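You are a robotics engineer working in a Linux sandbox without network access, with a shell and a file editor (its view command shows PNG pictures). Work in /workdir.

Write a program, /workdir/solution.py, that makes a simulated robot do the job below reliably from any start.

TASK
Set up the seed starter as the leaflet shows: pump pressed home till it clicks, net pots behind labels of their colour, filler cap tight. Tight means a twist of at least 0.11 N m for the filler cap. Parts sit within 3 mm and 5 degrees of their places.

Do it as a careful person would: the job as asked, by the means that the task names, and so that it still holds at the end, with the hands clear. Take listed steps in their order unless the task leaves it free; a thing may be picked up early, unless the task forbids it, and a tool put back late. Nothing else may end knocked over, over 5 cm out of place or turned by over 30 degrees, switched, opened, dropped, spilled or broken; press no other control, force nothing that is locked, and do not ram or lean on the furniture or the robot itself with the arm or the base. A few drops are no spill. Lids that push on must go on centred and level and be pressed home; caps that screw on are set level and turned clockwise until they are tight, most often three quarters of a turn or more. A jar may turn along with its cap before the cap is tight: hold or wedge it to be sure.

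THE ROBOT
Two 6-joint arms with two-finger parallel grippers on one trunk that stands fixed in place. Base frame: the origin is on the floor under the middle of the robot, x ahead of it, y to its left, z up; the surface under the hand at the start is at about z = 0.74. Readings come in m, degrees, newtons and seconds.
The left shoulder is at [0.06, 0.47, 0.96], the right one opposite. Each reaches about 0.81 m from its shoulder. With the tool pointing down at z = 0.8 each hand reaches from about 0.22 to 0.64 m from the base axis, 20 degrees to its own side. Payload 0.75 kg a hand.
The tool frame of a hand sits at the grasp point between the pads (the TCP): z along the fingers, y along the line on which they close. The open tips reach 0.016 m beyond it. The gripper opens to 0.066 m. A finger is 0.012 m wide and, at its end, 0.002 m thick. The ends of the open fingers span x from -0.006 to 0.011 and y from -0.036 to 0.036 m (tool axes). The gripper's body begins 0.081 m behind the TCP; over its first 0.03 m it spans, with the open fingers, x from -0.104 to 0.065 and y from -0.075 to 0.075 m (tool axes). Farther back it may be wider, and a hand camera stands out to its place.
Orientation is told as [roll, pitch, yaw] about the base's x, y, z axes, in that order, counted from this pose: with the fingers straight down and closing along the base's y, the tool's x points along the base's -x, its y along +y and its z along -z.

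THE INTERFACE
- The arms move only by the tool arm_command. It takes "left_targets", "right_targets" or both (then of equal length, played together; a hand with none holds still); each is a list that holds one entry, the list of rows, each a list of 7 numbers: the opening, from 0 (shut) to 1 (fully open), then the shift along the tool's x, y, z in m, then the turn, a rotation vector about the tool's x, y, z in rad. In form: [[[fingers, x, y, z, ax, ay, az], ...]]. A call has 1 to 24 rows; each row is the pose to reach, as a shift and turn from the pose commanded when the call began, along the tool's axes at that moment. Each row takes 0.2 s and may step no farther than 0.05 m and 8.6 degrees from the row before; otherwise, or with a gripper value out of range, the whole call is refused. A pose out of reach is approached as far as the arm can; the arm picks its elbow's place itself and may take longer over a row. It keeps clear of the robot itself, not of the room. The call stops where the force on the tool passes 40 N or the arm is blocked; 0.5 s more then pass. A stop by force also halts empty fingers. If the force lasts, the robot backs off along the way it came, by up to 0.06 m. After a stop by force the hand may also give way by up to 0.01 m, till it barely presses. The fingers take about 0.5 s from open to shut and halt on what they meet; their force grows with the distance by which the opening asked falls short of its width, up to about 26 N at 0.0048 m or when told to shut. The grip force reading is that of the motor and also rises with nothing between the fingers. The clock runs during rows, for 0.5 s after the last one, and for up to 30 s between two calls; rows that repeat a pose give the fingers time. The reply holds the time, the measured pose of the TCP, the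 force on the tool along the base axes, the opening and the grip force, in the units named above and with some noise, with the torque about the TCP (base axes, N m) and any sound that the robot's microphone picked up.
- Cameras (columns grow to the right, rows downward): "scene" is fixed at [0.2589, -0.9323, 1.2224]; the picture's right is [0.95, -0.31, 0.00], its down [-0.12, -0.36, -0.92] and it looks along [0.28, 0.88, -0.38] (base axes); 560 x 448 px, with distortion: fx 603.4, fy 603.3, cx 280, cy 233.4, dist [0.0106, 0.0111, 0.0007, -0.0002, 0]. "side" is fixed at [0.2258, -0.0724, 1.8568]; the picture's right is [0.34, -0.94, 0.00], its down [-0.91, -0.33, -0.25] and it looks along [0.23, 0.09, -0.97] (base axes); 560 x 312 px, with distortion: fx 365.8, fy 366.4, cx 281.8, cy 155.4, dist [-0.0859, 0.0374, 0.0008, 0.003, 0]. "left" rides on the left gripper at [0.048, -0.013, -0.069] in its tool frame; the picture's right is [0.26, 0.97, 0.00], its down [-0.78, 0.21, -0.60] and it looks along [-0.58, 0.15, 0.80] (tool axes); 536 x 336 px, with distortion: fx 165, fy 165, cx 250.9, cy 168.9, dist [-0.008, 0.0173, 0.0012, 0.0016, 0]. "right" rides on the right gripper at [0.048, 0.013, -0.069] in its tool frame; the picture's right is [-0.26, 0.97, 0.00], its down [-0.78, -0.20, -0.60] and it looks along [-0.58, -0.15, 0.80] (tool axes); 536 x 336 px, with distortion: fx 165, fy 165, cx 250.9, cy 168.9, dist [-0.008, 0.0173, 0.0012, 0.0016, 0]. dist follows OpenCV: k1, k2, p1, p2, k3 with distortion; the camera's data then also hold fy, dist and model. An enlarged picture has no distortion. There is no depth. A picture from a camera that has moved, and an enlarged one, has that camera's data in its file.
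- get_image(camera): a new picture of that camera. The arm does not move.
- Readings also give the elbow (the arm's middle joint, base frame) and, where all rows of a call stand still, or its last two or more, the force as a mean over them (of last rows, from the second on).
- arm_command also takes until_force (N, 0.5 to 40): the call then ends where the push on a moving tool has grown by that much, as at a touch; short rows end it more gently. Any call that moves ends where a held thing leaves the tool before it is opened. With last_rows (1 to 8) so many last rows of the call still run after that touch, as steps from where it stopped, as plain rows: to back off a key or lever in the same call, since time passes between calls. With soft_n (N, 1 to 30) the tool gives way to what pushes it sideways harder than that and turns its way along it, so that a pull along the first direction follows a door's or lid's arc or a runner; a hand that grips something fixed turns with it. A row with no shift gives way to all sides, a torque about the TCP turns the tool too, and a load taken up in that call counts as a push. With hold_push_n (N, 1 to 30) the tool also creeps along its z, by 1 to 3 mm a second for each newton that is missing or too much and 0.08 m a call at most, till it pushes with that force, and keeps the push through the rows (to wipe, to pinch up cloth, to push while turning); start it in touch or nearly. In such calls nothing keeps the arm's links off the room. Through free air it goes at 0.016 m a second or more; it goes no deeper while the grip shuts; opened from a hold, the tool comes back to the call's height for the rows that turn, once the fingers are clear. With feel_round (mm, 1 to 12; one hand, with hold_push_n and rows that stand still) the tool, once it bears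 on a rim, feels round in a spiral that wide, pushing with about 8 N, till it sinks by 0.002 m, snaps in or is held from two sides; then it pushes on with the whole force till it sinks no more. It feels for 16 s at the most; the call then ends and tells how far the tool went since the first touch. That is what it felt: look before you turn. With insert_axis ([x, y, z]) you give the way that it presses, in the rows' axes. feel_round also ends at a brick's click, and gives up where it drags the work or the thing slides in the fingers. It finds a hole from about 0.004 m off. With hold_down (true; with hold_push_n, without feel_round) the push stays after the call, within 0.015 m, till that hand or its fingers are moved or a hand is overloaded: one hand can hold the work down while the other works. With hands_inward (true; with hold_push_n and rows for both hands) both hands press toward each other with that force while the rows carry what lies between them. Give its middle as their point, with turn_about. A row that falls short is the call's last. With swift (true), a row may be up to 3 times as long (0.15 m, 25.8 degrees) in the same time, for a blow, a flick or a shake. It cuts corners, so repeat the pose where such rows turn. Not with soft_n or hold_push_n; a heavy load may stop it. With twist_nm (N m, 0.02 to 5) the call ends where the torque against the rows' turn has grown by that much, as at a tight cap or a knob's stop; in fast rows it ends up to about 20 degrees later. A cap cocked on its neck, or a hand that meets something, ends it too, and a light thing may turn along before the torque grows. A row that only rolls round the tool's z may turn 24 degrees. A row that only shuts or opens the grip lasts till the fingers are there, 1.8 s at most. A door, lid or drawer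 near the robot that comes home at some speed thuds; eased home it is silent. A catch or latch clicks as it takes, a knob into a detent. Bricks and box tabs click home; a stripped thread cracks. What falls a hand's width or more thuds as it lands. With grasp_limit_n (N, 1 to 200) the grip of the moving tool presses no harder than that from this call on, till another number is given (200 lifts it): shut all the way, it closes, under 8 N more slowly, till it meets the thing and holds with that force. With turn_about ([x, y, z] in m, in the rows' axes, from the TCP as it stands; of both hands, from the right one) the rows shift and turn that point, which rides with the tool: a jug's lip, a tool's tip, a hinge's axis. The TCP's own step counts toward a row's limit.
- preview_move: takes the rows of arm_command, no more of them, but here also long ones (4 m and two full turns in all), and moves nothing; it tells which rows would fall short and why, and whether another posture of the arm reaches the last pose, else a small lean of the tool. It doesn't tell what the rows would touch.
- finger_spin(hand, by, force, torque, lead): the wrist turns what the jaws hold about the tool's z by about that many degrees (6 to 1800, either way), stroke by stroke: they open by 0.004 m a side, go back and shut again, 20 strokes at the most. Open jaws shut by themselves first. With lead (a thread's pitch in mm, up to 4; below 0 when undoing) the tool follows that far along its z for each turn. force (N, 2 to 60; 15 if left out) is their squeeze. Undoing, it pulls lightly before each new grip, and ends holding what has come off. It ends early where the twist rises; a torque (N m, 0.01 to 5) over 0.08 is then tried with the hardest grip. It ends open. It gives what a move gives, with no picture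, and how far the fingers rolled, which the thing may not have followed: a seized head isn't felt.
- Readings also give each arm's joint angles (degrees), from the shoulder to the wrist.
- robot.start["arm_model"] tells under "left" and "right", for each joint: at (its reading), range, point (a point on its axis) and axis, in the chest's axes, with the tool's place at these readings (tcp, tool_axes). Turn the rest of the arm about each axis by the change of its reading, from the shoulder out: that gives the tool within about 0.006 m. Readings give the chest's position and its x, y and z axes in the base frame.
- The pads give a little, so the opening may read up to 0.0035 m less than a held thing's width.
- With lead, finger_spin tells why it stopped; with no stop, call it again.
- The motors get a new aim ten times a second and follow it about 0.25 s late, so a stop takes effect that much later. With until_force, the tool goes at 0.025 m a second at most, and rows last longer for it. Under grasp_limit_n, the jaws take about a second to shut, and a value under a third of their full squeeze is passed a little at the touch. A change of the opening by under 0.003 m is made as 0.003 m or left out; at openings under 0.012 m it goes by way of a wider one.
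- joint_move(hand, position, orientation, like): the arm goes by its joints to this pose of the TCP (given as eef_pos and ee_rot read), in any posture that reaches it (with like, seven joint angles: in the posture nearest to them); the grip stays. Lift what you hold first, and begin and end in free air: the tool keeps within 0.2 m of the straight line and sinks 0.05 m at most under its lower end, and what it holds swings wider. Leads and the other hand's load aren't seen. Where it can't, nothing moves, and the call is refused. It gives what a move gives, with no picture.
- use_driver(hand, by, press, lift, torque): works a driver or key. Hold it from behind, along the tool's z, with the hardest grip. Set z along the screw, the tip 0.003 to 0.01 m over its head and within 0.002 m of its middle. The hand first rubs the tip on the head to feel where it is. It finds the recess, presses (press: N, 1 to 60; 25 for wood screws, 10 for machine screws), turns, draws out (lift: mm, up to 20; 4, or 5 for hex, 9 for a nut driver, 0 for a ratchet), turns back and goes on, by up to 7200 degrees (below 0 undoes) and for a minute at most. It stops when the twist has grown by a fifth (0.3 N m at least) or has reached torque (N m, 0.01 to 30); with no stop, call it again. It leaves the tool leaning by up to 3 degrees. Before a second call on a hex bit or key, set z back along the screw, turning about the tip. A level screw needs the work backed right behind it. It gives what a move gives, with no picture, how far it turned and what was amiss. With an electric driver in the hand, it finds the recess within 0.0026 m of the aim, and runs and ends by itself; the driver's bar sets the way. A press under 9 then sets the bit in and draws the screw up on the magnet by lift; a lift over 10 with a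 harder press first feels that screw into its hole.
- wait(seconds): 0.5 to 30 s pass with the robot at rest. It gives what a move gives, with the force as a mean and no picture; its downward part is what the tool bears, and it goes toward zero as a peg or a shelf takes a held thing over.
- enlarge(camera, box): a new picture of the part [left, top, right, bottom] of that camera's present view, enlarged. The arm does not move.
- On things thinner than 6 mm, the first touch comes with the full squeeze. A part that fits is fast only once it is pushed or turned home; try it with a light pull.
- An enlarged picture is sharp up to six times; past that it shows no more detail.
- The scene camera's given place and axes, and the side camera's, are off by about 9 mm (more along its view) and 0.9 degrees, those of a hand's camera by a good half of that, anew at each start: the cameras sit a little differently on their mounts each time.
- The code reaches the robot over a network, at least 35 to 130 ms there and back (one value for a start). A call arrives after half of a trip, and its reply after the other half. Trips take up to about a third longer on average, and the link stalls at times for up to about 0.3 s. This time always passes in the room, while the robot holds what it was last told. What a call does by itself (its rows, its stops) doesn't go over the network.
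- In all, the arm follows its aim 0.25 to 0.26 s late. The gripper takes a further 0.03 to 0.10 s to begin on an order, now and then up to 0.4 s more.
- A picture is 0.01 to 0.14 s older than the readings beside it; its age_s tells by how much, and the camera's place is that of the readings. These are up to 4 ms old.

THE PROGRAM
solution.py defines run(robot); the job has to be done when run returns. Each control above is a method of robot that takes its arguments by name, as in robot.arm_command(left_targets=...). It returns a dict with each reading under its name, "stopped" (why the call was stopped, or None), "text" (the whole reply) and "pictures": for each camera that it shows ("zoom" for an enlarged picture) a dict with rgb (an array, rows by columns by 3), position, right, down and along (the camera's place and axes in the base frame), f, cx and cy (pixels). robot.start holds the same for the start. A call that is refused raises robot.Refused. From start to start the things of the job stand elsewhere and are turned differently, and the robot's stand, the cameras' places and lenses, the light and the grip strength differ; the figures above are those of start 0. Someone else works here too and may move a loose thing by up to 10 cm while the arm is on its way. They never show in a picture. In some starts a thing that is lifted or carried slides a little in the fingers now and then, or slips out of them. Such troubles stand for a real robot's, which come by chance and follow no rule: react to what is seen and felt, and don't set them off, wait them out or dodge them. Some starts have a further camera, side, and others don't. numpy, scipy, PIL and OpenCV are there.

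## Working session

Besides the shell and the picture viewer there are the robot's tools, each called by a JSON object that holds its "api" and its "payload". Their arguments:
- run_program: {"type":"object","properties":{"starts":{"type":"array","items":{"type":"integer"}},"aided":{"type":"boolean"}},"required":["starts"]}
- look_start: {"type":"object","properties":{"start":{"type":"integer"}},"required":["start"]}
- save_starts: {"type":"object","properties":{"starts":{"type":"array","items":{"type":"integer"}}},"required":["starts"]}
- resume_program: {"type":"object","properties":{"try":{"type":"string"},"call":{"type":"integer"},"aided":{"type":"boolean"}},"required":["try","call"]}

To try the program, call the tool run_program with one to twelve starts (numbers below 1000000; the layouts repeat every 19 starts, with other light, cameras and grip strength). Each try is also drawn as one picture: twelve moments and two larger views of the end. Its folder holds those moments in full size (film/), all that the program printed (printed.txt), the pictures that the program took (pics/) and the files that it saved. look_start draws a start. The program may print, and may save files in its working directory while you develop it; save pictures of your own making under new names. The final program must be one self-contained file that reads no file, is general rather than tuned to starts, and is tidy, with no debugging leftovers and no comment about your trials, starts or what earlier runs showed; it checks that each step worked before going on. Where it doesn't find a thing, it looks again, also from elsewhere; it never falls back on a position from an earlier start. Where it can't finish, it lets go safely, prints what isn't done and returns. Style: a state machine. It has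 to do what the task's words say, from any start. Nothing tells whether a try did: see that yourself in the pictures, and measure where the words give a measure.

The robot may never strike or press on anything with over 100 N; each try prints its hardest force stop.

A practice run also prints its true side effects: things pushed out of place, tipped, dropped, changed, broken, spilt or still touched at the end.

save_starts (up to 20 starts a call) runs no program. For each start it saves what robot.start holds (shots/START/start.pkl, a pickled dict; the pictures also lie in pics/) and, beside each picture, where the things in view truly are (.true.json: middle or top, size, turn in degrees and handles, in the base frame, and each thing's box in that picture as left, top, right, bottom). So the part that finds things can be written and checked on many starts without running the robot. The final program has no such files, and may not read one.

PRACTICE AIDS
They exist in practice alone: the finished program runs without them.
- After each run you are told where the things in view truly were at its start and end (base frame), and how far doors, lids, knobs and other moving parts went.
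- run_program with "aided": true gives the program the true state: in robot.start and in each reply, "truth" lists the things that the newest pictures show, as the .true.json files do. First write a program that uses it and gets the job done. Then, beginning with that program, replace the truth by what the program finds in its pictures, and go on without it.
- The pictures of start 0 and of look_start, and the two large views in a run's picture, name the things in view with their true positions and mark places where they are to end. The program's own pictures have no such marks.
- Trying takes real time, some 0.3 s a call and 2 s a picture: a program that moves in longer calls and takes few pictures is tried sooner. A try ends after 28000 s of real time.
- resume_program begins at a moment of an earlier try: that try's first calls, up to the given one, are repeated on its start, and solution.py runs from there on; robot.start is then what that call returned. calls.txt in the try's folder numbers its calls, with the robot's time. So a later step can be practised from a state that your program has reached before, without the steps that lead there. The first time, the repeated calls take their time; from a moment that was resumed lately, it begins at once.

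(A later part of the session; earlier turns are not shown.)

```bash
cd /workdir && wc -l src/m*.py && ls dev runs | head -120
```

```text
    32 src/m0_head.py
    89 src/m1_geometry.py
   146 src/m2_shapes.py
   221 src/m3_kinds.py
   230 src/m4_arm.py
   175 src/m5_world.py
   150 src/m6_views.py
   176 src/m7_fitting.py
   233 src/m8_finding.py
   181 src/m9_planning.py
   145 src/ma_looking.py
   232 src/mb_handling.py
   463 src/mc_job.py
  2473 total
dev:
L
cal_old.py
cap.py
ck.py
data.py
e1.py
e2.py
ed.py
ev.py
fa.py
fitlib.py
go.sh
lk.py
mont.py
p1.py
p2.py
pics.py
plot.py
rep.py
s1.py
shape.py
sl.py
sum.py
t1.py
t10.py
t11.py
t12.py
t13.py
t14.py
t15.py
t2.py
t3.py
t4.py
t5.py
t6.py
t7.py
t8.py
t9.py
tankm.py
tw
u1.py
u2.py
u3.py
u4.py
u5.py
u6.py
u7.py
v1.py
v2.py
v3.py
v4.py
v5.py
v6.py
v7.py
vw.py
w1.py
w10.py
w11.py
w12.py
w13.py
w14.py
w15.py
w16.py
w2.py
w3.py
w4.py
w5.py
w6.py
w7.py
w8.py
w9.py
x1.py
x2.py
x3.py
x4.py
x5.py
x6.py
x7.py
x8.py
x_base.py

runs:
002_start1
003_start1
005_start1
005_start10
005_start17
005_start9
006_start1
006_start16
006_start7
007_start1
008_start1
009_start1
009_start2
010_start1
010_start16
010_start2
011_start1
011_start16
012_start1
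013_start1
013_start2
014_start19
014_start22
014_start24
014_start26
014_start27
014_start28
014_start29
014_start31
014_start32
014_start33
014_start35
014_start36
015_start19
015_start22
015_start26
015_start27
```

```bash
cd /workdir/src && cat m0_head.py m3_kinds.py m8_finding.py
```

```text
"""Sets up the seed starter in the order of its leaflet.

The program surveys the table with the hand cameras, calibrates both arms on the tank and
draws the tank to where both hands reach it from above. Then it puts in the pump, deck,
net pots, peat cones, domes, filler cap, lamp post and hood. Each step is a state of the
machine in Job; a part counts as fitted only when a picture shows it in its place.

Lengths are in metres and angles in radians; shapes and grips are given in millimetres.
"""
from dataclasses import dataclass, field, replace
from functools import cached_property, partial
from itertools import chain

import cv2
import numpy as np
from scipy.spatial import ConvexHull
from scipy.spatial.transform import Rotation

MM = 0.001
DEG = np.pi / 180
X, Y, Z = 0, 1, 2
UP = np.array([0.0, 0.0, 1.0])
TABLE_TOP = 0.74
MAT_TOP = 0.748


class Trouble(Exception):
    """A step did not work; the state machine surveys the table anew and retries."""


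class Misfit(Trouble):
    """A part did not go into its place as it should, though everything is where it is believed to be."""
# ------------------------------------------------------------------- the parts of the kit

@dataclass(eq=False)
class Grip:
    """A way to hold a part: the hand's pose in the part's frame."""
    pose: np.ndarray
    width: float
    cost: float = 0.0
    fits: bool = True


def grips_across(axis, width, point, leans, beyond=2.0, cost=0.0, fits=True):
    """Grips that close along an axis of the part, leaning about it, with the camera on either side."""
    closing = {X: about(Z, np.pi / 2), Y: np.eye(4), Z: about(X, np.pi / 2)}[axis]
    return [Grip(shift(np.array(point) * MM) @ closing @ about(Y, np.pi + lean * DEG) @ shift(UP * beyond * MM)
                 @ about(Z, side), width * MM, cost, fits) for lean in leans for side in (0, np.pi)]


@dataclass(eq=False)
class Kind:
    """A kind of part. Its frame has z up and its origin at the foot, as the part is fitted.

    `rests` are the ways in which it lies by itself and `props` those in which it may lean on something.
    `lookalikes` are changes of its pose that leave its outline much the same.
    """
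    name: str
    colours: list
    mesh: Mesh
    solids: list
    rests: list
    grips: list = field(default_factory=list)
    symmetry: int = 0
    squeeze: float = 200.0
    mass: float = 0.02
    least_match: float = 0.5
    props: list = ()
    lookalikes: list = ()

    def __post_init__(self):
        self.points = block_points(self.solids, 11 * MM)
        self.rests, self.props = ([self.grounded(turn) for turn in turns] for turns in (self.rests, self.props))
        self.grips = [grip for grip in self.grips if self.suits(grip)]
        self.lookalikes = self.lookalikes or [shift(self.mesh.centre) @ lying(180) @ shift(-self.mesh.centre)]

    def grounded(self, turn):
        """The pose in which the part, so turned, touches the ground with its middle over the origin."""
        return shift(-np.r_[apply(turn, self.mesh.centre)[:2], apply(turn, self.mesh.vertices)[:, Z].min()]) @ turn

    def suits(self, grip):
        """Whether the hand meets the part only with its fingertips."""
        points = apply(grip.pose, np.vstack([finger_points(grip.width), BODY_POINTS]))
        distance = np.min([block_distance(solid, points) for solid in self.solids], 0)
        return distance.min() > -1.6 * MM and distance[-len(BODY_POINTS):].min() > BODY_SWELL + 5 * MM

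    @property
    def twins(self):
        """The turns about z that leave the part as it is; symmetry 0 stands for a round part."""
        return about(Z, full_turn(self.symmetry or 24))

    def yaws(self, rest):
        """Yaws, finely enough spaced for a search, in which the part looks different as it rests."""
        steps = 2 * int(self.mesh.radius / 0.007 + 7)
        if abs(rest[2, 2]) < 0.9:
            return full_turn(steps)
        return full_turn(steps)[:steps // self.symmetry if self.symmetry else 1]


STANDING, INVERTED = np.eye(4), about(X, np.pi)
HOLE_PITCH, OPENING_Y, TANK_TOP = 63.7, -22.0, 62.0
PUMP_SEAT, DECK_SEAT, NECK, SOCKET = (32.0, OPENING_Y), (0.0, OPENING_Y, 56.0), (-88.0, 38.0), (0.0, 44.0)
POT_COLOURS = ("green", "purple", "orange")
SIDEWAYS = (0, 10, 20, 30, 45, 60, 75, 90, 105, 120, 135, 150, 165, 180)
LEANS = (0, 10, -10, 20, -20, 32, -32, 45, -45)
ALL_ROUND = range(0, 360, 15)


def lying(degrees=90):
    return about(Y, degrees * DEG)


def rolled(*degrees):
    return list(about(X, np.array(degrees) * DEG))


def tank_kind():
    body = closed(loft([(122.3, 61.3, 7.6, 0), (125, 64, 10.3, 2.7), (125, 64, 10.3, 61.8), (124.8, 63.8, 10, 62)]))
    body[-1:] = loft([(95.1, 24.1, 0.3, 62), (95.1, 24.1, 0.3, 58.2)], 0, OPENING_Y) + loft(
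        [(120, 59, 5, 58.2), (120, 59, 5, 3), (0, 0, 0, 3)])
    socket = loft([(15.05, 11.2, 1, 62), (15.05, 11.2, 1, 86), (11.35, 7.35, 0.3, 86), (11.35, 7.35, 0.3, 62),
                   (0, 0, 0, 62)], *SOCKET, 12)
    neck = lathe([(12.8, 62), (12.8, 71.8), (9, 71.8), (9, 62), (0, 62)], *NECK)
    seat = lathe([(16.4, 7.19), (15.9, 7.2), (0, 7.2)], *PUMP_SEAT)
    solids = [block(125, 64, 10, 0, 6), block(125, 9, 5, 0, 62, 0, -55), block(125, 31, 10, 0, 62, 0, 33),
              block(15, 64, 10, 0, 62, 110), block(15, 64, 10, 0, 62, -110),
              block(15, 11.2, 1, 62, 86, *SOCKET), rod(12.8, 62, 72, *NECK)]
    leans = (*LEANS, 58, -58)
    grips = grips_across(X, 30, (*SOCKET, 72), leans) + grips_across(Y, 22.4, (*SOCKET, 72), leans)
    for x in (0, -55, 55):
        grips += grips_across(Y, 18, (x, -55, 52), leans, cost=6.0 if x else 1.0)
    for x, y in grid([-110, 110], [-34, -10]):
        grips += grips_across(X, 30, (x, y, 56), (32, -32, 45, -45, 58, -58), cost=7.0)
    for turn in shift(np.r_[NECK, 67] * MM) @ about(Z, full_turn(12)):
        grips += [replace(grip, pose=turn @ grip.pose) for grip in grips_across(Y, 25.6, (0, 0, 0), (32, 45, 58), 0.0, 7.0)]
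    return Kind("tank", ["pale"], Mesh([body, socket, neck, seat], [seat[1]]), solids, [STANDING], grips, 1)


def pump_kind():
    rings = closed(lathe([(15.05, 0), (15.05, 17), (12.2, 19.7), (6.6, 19.7), (6.6, 46.1), (5.6, 47.1)]))
    grips = (grips_across(Y, 13, (0, 0, 29), SIDEWAYS[:10]) + grips_across(Y, 13, (0, 0, 38), (0, 10, 20), cost=1.0)
             + grips_across(Y, 30, (0, 0, 9), SIDEWAYS[4:], fits=False)
             + grips_across(Z, 47, (0, 0, 23.5), (0,), cost=1.0, fits=False))
    return Kind("pump", ["blue", "pale"], Mesh([rings], [rings[4]]), [rod(15, 0, 20), rod(6.5, 20, 47)],
                [STANDING, lying(), lying(106)], grips, least_match=0.38)


def deck_kind():
    plate = closed(loft([(94.5, 23.5, 1, 0), (94.5, 23.5, 1, 6.5), (99.6, 28.5, 6.5, 6.5), (99.6, 28.5, 6.5, 16.5)]))
    holes = [lathe([(17.9, 16.51), (17.4, 16.52), (0, 16.53)], place * HOLE_PITCH) for place in (-1, 0, 1)]
    solids = [block(99.6, 5.5, 3, 0, 16.5, 0, y) for y in (-23, 23)] + [
        block(half, 28.5, 3, 0, 16.5, x) for x, half in ((-90.3, 9.3), (-31.8, 14.4), (31.8, 14.4), (90.3, 9.3))]
    grips = (grips_across(Y, 57, (0, 0, 10), LEANS[:3], 1.5) + grips_across(Y, 57, (0, 0, 11.5), LEANS, 1.5, 1.0)
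             + grips_across(X, 30, (HOLE_PITCH / 2, 0, 9), LEANS[:7], cost=4.0))
    return Kind("deck", ["pale"], Mesh([plate, *holes], [hole[1] for hole in holes]), solids, [STANDING], grips, 2,
                mass=0.08, props=[lying(20), *rolled(30, 50, 70, 90)],
                lookalikes=[shift([way * HOLE_PITCH * MM, 0, 0]) for way in (-1, 1)])


def pot_kind(colour):
    mesh = Mesh([closed(lathe([(14, 0), (16.9, 32), (20, 32), (20, 43), (19, 44), (15.9, 44), (12, 3)]))])
    grips = (grips_across(Y, 40, (0, 0, 36.5), SIDEWAYS[:3], 1.0) + grips_across(Y, 40, (0, 0, 38), SIDEWAYS[:8], 1.0, 0.7)
             + grips_across(Y, 31, (0, 0, 14), SIDEWAYS[5:], fits=False)
             + grips_across(Z, 44, (0, 0, 22), (0,), cost=2.0, fits=False))
    return Kind(colour + " net pot", [colour], mesh, [rod(15, 0, 16), rod(16.5, 16, 32), rod(20, 32, 44)],
                [STANDING, lying(79.4), INVERTED], grips, squeeze=14.0)


def cone_kind():
    rings = closed(lathe([(10.8, 0), (13.45, 45.8), (11.6, 47.6), (3.1, 47.6)]))
    grips = (grips_across(Y, 26.4, (0, 0, 39.5), SIDEWAYS[:8], 1.0) + grips_across(Y, 26.7, (0, 0, 44), (0,), 1.0, 6.0)
             + grips_across(Y, 24, (0, 0, 20), SIDEWAYS[4:], fits=False)
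             + grips_across(Z, 47.6, (0, 0, 23.8), (0,), cost=1.0, fits=False))
    return Kind("peat cone", ["brown"], Mesh([rings], [rings[-2]]), [rod(12, 0, 24), rod(13.4, 24, 47.6)],
                [STANDING, lying(86.7), INVERTED], grips, squeeze=6.0)


def dome_kind():
    mesh = Mesh([closed(lathe([(24, 0), (23.4, 31), (22, 35), (8, 36.5)]))])
    return Kind("dome", ["pale"], mesh, [rod(24, 0, 37)], [STANDING, lying(91), INVERTED],
                grips_across(Y, 47.5, (0, 0, 20), SIDEWAYS), squeeze=8.0)


def cap_kind():
    mesh = Mesh([closed(lathe([(13.6, 13), (13.6, 0), (17.07, 0), (17.07, 15), (16.07, 16)]))])
    grips = grips_across(Y, 34, (0, 0, 7), (0,), 1.0) + grips_across(
        Y, 34, (0, 0, 8), SIDEWAYS[1:], 1.0, fits=False)
    return Kind("filler cap", ["blue"], mesh, [rod(17, 0, 16)], [STANDING, lying(), INVERTED], grips)


def post_kind():
    mesh = Mesh([closed(loft([(10.95, 7, 1, 0), (10.95, 7, 1, 118), (7.9, 5, 1, 118), (7.9, 5, 1, 142)], corners=12))])
    leans = [lean for lean in range(-135, 136, 15)]
    grips = [grip for axis, width, cost in ((Y, 14, 0.0), (X, 22, 0.3))
             for height, extra in ((75, 0.0), (100, 0.5))
             for grip in grips_across(axis, width, (0, 0, height), leans, 4.0, cost + extra)]
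    return Kind("lamp post", ["pale"], mesh, [block(11, 7, 1, 0, 118), block(8, 5, 1, 118, 142)],
                [STANDING, *rolled(90), lying()], grips, 2, mass=0.06, props=rolled(25, 45, 62, 118, 135, 155))


def hood_kind():
    lamp = closed(loft([(95, 28, 12.4, 1), (95, 28, 12.4, 16)], 0, -66))
    socket = loft([(11, 8, 1, 1), (14.25, 11.1, 1.5, 1), (14.25, 11.1, 1.5, 23), (8.3, 5.4, 0.8, 23),
                   (8.3, 5.4, 0.8, 1), (11, 8, 1, 1)], corners=12)
    arm = closed(loft([(11.8, 14.5, 0, 5), (11.8, 14.5, 0, 12.5)], 0, -24.5, 4))
    solids = [block(95, 28, 12, 0, 16, 0, -66), block(14.25, 11.1, 1, 0, 23), block(11.8, 14.5, 0, 0, 12.5, 0, -24.5)]
    leans = (*LEANS, 58, -58)
    grips = (grips_across(Y, 22.2, (0, 0, 17), LEANS[:3]) + grips_across(Y, 22.2, (0, 0, 18), leans, cost=0.7)
             + grips_across(Y, 56, (0, -66, 9), leans, 1.0, 4.5)
             + grips_across(X, 23.6, (0, -24, 7), leans, cost=1.5, fits=False)
             + grips_across(X, 23.6, (0, -20, 9), range(75, 300, 15), cost=1.5, fits=False)
             + grips_across(X, 28.5, (0, 0, 12), ALL_ROUND, 4.0, 3.0, fits=False))
    return Kind("lamp hood", ["pale"], Mesh([lamp, socket, arm]), solids, [STANDING, *rolled(90, 175.3)], grips, 1,
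                mass=0.12, props=rolled(30, 45, 60, 75, 105, 120, 135, 150, -40, -60, -120, -140))


TANK, PUMP, DECK, CONE, DOME = tank_kind(), pump_kind(), deck_kind(), cone_kind(), dome_kind()
CAP, POST, HOOD = cap_kind(), post_kind(), hood_kind()
POTS = {colour: pot_kind(colour) for colour in POT_COLOURS}


@dataclass(eq=False)
class Slot:
    """A part's place in the tank's frame.

    The part enters its seat at the height `mouth` above that place and is free of the tank at `rise`.
    Where the fingers lack room, they may let it slide the last `drop` into its seat.
    """
    kind: Kind
    pose: np.ndarray
    mouth: float
    rise: float
    drop: float
    thing: object = None
    secured: bool = False


# The hood's weight takes up the play of the post in its socket and its own on the post.
HOOD_DROOP = shift([0, -3.8 * MM, 0]) @ about(X, 4 * DEG)


def leaflet_slots(labels):
    """The places of all parts in the leaflet's order, given the colours of the labels along the tank's x axis."""
    holes = [(place * HOLE_PITCH, OPENING_Y) for place in (-1, 0, 1)]
    rows = [(PUMP, PUMP_SEAT, 7, 10, 72, 0), (DECK, DECK_SEAT[:2], DECK_SEAT[Z], 6, 28, 2),
            *[(POTS[colour], hole, 41, 32, 58, 8) for colour, hole in zip(labels, holes)],
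            *[(CONE, hole, 44, 41, 60, 12) for hole in holes], *[(DOME, hole, 73, 19, 45, 0) for hole in holes],
            (CAP, NECK, 62, 10, 32, 0), (POST, SOCKET, 62, 24, 45, 0), (HOOD, SOCKET, 180, 23, 42, 0)]
    return [Slot(kind, shift(np.r_[place, height] * MM), *np.multiply(heights, MM)) for kind, place, height, *heights in rows]


# The order in which parts are searched for: those that are easy to tell come first.
KIT = [HOOD, DECK, *POTS.values(), CAP, PUMP, DOME, DOME, DOME, CONE, CONE, CONE, POST]
# ------------------------------------------------------------------------- finding parts

LEAST_TINT = 0.37


class Chart:
    """What a set of views shows on level slices over the table, apart from things that are known."""

    def __init__(self, world, views, but=()):
        self.world, self.views, self.doubts = world, views, []
        self.unexplained = [view.clear * cv2.warpPerspective(np.float32(world.table), view.homography(TABLE_TOP),
                                                             view.clear.shape[::-1]) for view in views]
        for view, unexplained in zip(views, self.unexplained):
            for mesh, seen in view.load:
                view.paint(unexplained, mesh, seen, 0)
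        self.explain([thing for thing in world.things if thing not in but and not world.holder(thing)])

    def explain(self, things):
        for view, unexplained in zip(self.views, self.unexplained):
            camera = inverse(view.pose)
            for thing in things:
                view.paint(unexplained, thing.kind.mesh, camera @ thing.pose, 0)

    def share(self, colours, *heights):
        """For each cell of the slices at some heights, the share of the views that see one of the colours there."""
        votes = np.zeros(CELLS.shape[:2] + (2,), np.float32)
        for view, unexplained in zip(self.views, self.unexplained):
            ballot = np.dstack([view.shows(colours) * unexplained, unexplained])
            for height in heights:
                votes += cv2.warpPerspective(ballot, np.linalg.inv(view.homography(height)), CELLS.shape[1::-1])
        return votes[..., 0] / (votes[..., 1] + 0.15 * len(heights) ** 2)

    def patches(self, colours, height, area):
        """The cells of each patch of the colours that is larger than an area."""
        mask = cv2.morphologyEx(np.uint8(self.share(colours, height) > 0.6), cv2.MORPH_OPEN, np.ones((5, 5)))
        labels = cv2.connectedComponents(mask)[1]
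        return [CELLS[labels == label] for label in np.flatnonzero(np.bincount(labels.ravel()) * CELL ** 2 > area) if label]

    def guesses(self, kind, count, rests=()):
        """For the places where the colours best suit a kind, the poses in which it might rest there."""
        if not self.views:
            return
        poses, scores = [], []
        for rest in rests or kind.rests:
            height = apply(rest, kind.mesh.centre)[Z]
            slices = TABLE_TOP + 5 * MM + height * np.array([1.0] if height < 40 * MM else [0.6, 1.1, 1.6])
            likeness = self.share(kind.colours, *slices)
            if len(kind.colours) > 1:
                likeness *= cv2.dilate(self.share(kind.colours[:1], *slices), np.ones((17, 17)))
            span = np.arange(-int(kind.mesh.radius / CELL) - 6, int(kind.mesh.radius / CELL) + 7) * CELL
            for pose in about(Z, kind.yaws(rest)) @ rest:
                distance = Obstacle(kind.solids, pose).distance(grid(span, span, [height])).reshape(len(span), -1)
                inside, around = distance < 0, (distance > 5 * MM) & (distance < 12 * MM)
                poses.append(pose)
                scores.append(cv2.filter2D(likeness, -1, inside / inside.sum() - 0.6 * around / around.sum(),
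                                           borderType=cv2.BORDER_CONSTANT))
        best = np.max(scores, 0) * self.world.table
        for _ in range(count):
            row, column = np.unravel_index(best.argmax(), best.shape)
            if best[row, column] < 0.22:
                return
            near = np.s_[max(row - 5, 0):row + 6, max(column - 5, 0):column + 6]
            places = [CELLS[near].reshape(-1, 3)[score[near].argmax()] for score in scores]
            floor = (0.88 if kind.mesh.radius > 0.08 else 0.4) * best[row, column]
            yield [self.world.settled(kind, shift(place + MAT_TOP * UP) @ pose)
                   for place, pose, score in zip(places, poses, scores) if score[near].max() > floor]
            best[length(CELLS - CELLS[row, column]) < max(22 * MM, 0.5 * kind.mesh.radius)] = 0

    def best_views(self, kind, pose):
        """The views that show a part in this pose, the one that shows it best first."""
        points = apply(pose, kind.points[::len(kind.points) // 40 + 1])
        worth = []
        for view, unexplained in zip(self.views, self.unexplained):
            seen = apply(inverse(view.pose), points)
            middle = unit(seen.mean(0))
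            share = sample(unexplained, view.pixels(seen)[None]).mean()
            worth.append(share ** 3 * np.sqrt(view.focal / length(seen).mean() * max(middle[Z], 0)) * (share > 0.35))
        return [self.views[index] for index in np.argsort(worth)[::-1] if worth[index] > 0]

    def confirm(self, kind, poses, radius):
        """Tries poses near one place against the edges; gives the best one's sightings in up to three views."""
        tracers = [Tracer(view, kind.mesh, self.world.things) for view in self.best_views(kind, poses[0])[:3]]
        if not tracers:
            return []
        step = radius / 4.5
        offsets = grid(*[np.arange(-4, 5) * step] * 2, [0.0])
        scores = np.zeros((len(poses), len(offsets)))
        for tracer in tracers[:2]:
            camera = inverse(tracer.view.pose)
            blur = 0.8 * step * tracer.scale(camera @ poses[0])
            scores += [np.prod(tracer.scan(camera @ pose, offsets @ camera[:3, :3].T, blur), 0) for pose in poses]
        finalists = []
        for index in np.argsort(-scores.max(1)):
            pose = shift(offsets[scores[index].argmax()]) @ poses[index]
            turns = [length(pose_change(other, pose)[3:]) for other in finalists if abs(other[Z, Z] - pose[Z, Z]) < 0.15]
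            if len(turns) < 3 and min(turns, default=np.pi) > 5 * MM / kind.mesh.radius * len(turns):
                finalists.append(pose)
        fits = [self.refine(kind, tracers, pose) for pose in finalists if not self.world.phantom(kind, pose)]
        return max(fits, key=lambda sightings: sum(max(each.merit, -20) - lean_of(each.pose) for each in sightings),
                   default=[])

    def refine(self, kind, tracers, pose):
        """Fits a resting part to one view after the other."""
        covariance, sightings = resting_spread(self.world, kind, pose), []
        for tracer in tracers:
            expected = inverse(tracer.view.pose) @ pose
            drift = spread(pose, apply(pose, kind.mesh.centre), MM, MM, 0.3 * DEG, 0.3 * DEG) * bool(sightings)
            sightings.append(tracer.fit(expected, expected, covariance + drift, (5, 3, 2, 2)))
            pose = sightings[-1].pose if sightings[-1].match > kind.least_match else pose
            covariance = np.linalg.inv(np.linalg.inv(covariance + drift) + sightings[-1].information * 0.5)
        return sightings

    def guesses_on(self, kind, bearers):
        """For places all over the first of the bearers, the poses in which a part might rest on them."""
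        ground = partial(cell_values, self.world.ground(CELLS, bearers))
        for place in apply(bearers[0].pose, grid(np.arange(-110, 111, 22), np.arange(-55, 56, 22), [0.0]) * MM):
            poses = [planar(*place[:2], 0.0, yaw) @ rest for rest in kind.rests for yaw in kind.yaws(rest)]
            if kind.props:
                yield [settle(kind, pose, ground, np.arange(-24, 25, 4) * DEG) for pose in poses]
            else:
                for height in np.unique(ground(place + grid(*[[-0.008, 0.008]] * 2, [0.0])).round(3)):
                    yield [raised(pose, height) for pose in poses]

    def find(self, kind, count, margin, guesses, radius=9 * MM):
        """Up to that many parts of a kind that are not yet known, the surest first.

        A part has to match by a margin better than its kind must; what matches less is added to the chart's doubts.
        """
        candidates, sure = [], []
        for poses in guesses:
            if len(sure) >= count:
                break
            if any(other.distance(apply(poses[0], kind.mesh.centre)[None])[0] < 10 * MM for other in sure):
                continue
            sightings = self.confirm(kind, poses, radius)
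            if sightings and sightings[0].share > 0.35 and tint(sightings[0], kind) > LEAST_TINT:
                match = np.average([each.match for each in sightings], weights=[each.share ** 2 for each in sightings])
                shown = sightings[:1] + [each for each in sightings if each.match > kind.least_match]
                match = min(match, sightings[0].match + 0.1) * min(1, sightings[0].share + 0.35)
                candidates.append((match, Thing(kind, shown[-1].pose)))
                sure = self.apart(candidates, kind.least_match + 0.25)
        found = self.apart(candidates, kind.least_match + margin)[:count]
        self.doubts += self.apart(candidates, 0.25)[len(found):count + 1] if len(found) < count else []
        return found

    def apart(self, candidates, least):
        """The things that match better than `least`, the best first, without those that run into others."""
        kept = []
        for match, thing in sorted(candidates, key=lambda candidate: -candidate[0]):
            others = self.world.things + kept
            if (match > least and not self.world.phantom(thing.kind, thing.pose)
                    and all(length(other.centre - thing.centre) > 15 * MM for other in others)
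                    and all(other.distance(thing.points).min() > -5 * MM for other in others + [self.world.leaflet])):
                kept.append(thing)
        return kept


def credible(sighting, kind):
    return sighting.match > kind.least_match and sighting.share > 0.2 and tint(sighting, kind) > LEAST_TINT


def tint(sighting, kind):
    """The share of a sighted part that has the colours of its kind."""
    view = sighting.view
    mask = view.paint(np.zeros_like(view.clear), kind.mesh, sighting.seen, 1) * view.clear
    return (view.shows(kind.colours) * mask).sum() / (mask.sum() + 1)


def resting_spread(world, kind, pose):
    """How uncertain the pose of a part is that rests about there; across the mat's edge it may lean."""
    centre = apply(pose, kind.mesh.centre)
    if world.mat is None:
        return spread(pose, centre, 15 * MM, 12 * MM, 3 * DEG, 8 * DEG)
    if world.rests_level(kind, pose) and apply(pose, kind.points)[:, Z].min() < MAT_TOP + 4 * MM:
        return spread(pose, centre, 6 * MM, 0.7 * MM, 0.8 * DEG, 10 * DEG)
    return spread(pose, centre, 6 * MM, 4 * MM, 5 * DEG, 10 * DEG)


def find_mat(chart):
    """The mat as an obstacle, or None if what is seen of it is too small."""
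    patches = chart.patches(["mat"], MAT_TOP, 0.004)
    if not patches:
        return None
    (x, y), sides, angle = cv2.minAreaRect(np.float32(np.vstack(patches)[:, :2] / MM))
    if min(sides) < 250 or max(sides) < 650:
        return None
    return Obstacle([block(sides[0] / 2, sides[1] / 2, 0, 700, MAT_TOP / MM)], planar(x * MM, y * MM, 0, angle * DEG))


def find_leaflet(chart, mat):
    """The leaflet behind the mat, as a leaning wall to keep clear of."""
    behind, middle = apply(mat.pose, block_points(mat.solids, 0.1))[:, X].max(), mat.pose[Y, 3]
    patches = [cells for cells in chart.patches(["pale"], TABLE_TOP, 0.0015)
               if cells[:, X].max() > CELLS[-3, 0, X] and abs(cells[:, Y].mean() - middle) < 0.35]
    cells = np.vstack(patches or [grid([behind + 20 * MM], [middle - 0.3, middle + 0.3], [0.0])])
    cells = cells[cells[:, X] > behind + 15 * MM]
    right, left = np.percentile(cells[:, Y], [2, 98])
    foot = shift([cells[:, X].min(), (left + right) / 2, TABLE_TOP])
    return Obstacle([block(100, max((left - right) / 2 / MM, 210) + 10, 0, 0, 330, 100)], foot @ about(Y, 12 * DEG))


def find_table(chart, leaflet):
    """The cells of the table on which a part may stand."""
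    cells = np.vstack(chart.patches(["wood", "mat"], TABLE_TOP, 0.01))
    table = np.zeros(CELLS.shape[:2], np.uint8)
    cv2.fillConvexPoly(table, cv2.convexHull(np.int32(np.round((cells - CELLS[0, 0]) / CELL))[:, 1::-1].copy()), 1)
    return (cv2.erode(table, np.ones((11, 11))) > 0) & (leaflet.distance(CELLS + TABLE_TOP * UP) > 2 * MM)


def find_fixtures(world, views):
    """Takes note of where the mat, the leaflet and the table's edges are."""
    world.table = np.ones_like(world.table)
    chart = Chart(world, views)
    mat = find_mat(chart)
    if mat is None:
        raise Trouble("the mat was not found")
    world.mat, world.leaflet = mat, find_leaflet(chart, mat)
    world.table, world.fixtures = find_table(chart, world.leaflet), [TABLE, ROBOT_BASE, mat, world.leaflet]


def sight_tank(view, tank, pose, occluders, sure, least_match):
    """Fits the tank near a pose, trying wider and wider unless sure of it; None if it is not there."""
    tracer, camera = Tracer(view, TANK.mesh, occluders, thing=tank), inverse(view.pose)
    covariance = spread(pose, view.pose[:3, 3], 0.02, 0.02, 3 * DEG, 8 * DEG)
    for radius, turns in [(6 * MM, [0]), (25 * MM, [0, -6, 6])] + [(50 * MM, range(-24, 25, 6))] * (not sure):
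        starts = [tracer.search(camera @ pose @ about(Z, turn * DEG), radius, np.linspace(-0.4, 0.4, 3) * radius)
                  for turn in turns]
        starts.sort(key=lambda start: -tracer.scan(start, np.zeros((1, 3)), 4.0, 150)[0][0])
        best = max((tracer.fit(tracer.search(start, radius / 3, np.linspace(-0.3, 0.3, 5) * radius), start, covariance,
                               (12, 8, 5, 3, 2, 2)) for start in starts[:3]), key=lambda sighting: sighting.merit)
        if best.match > least_match and best.share > 0.3:
            return best
    return None
```

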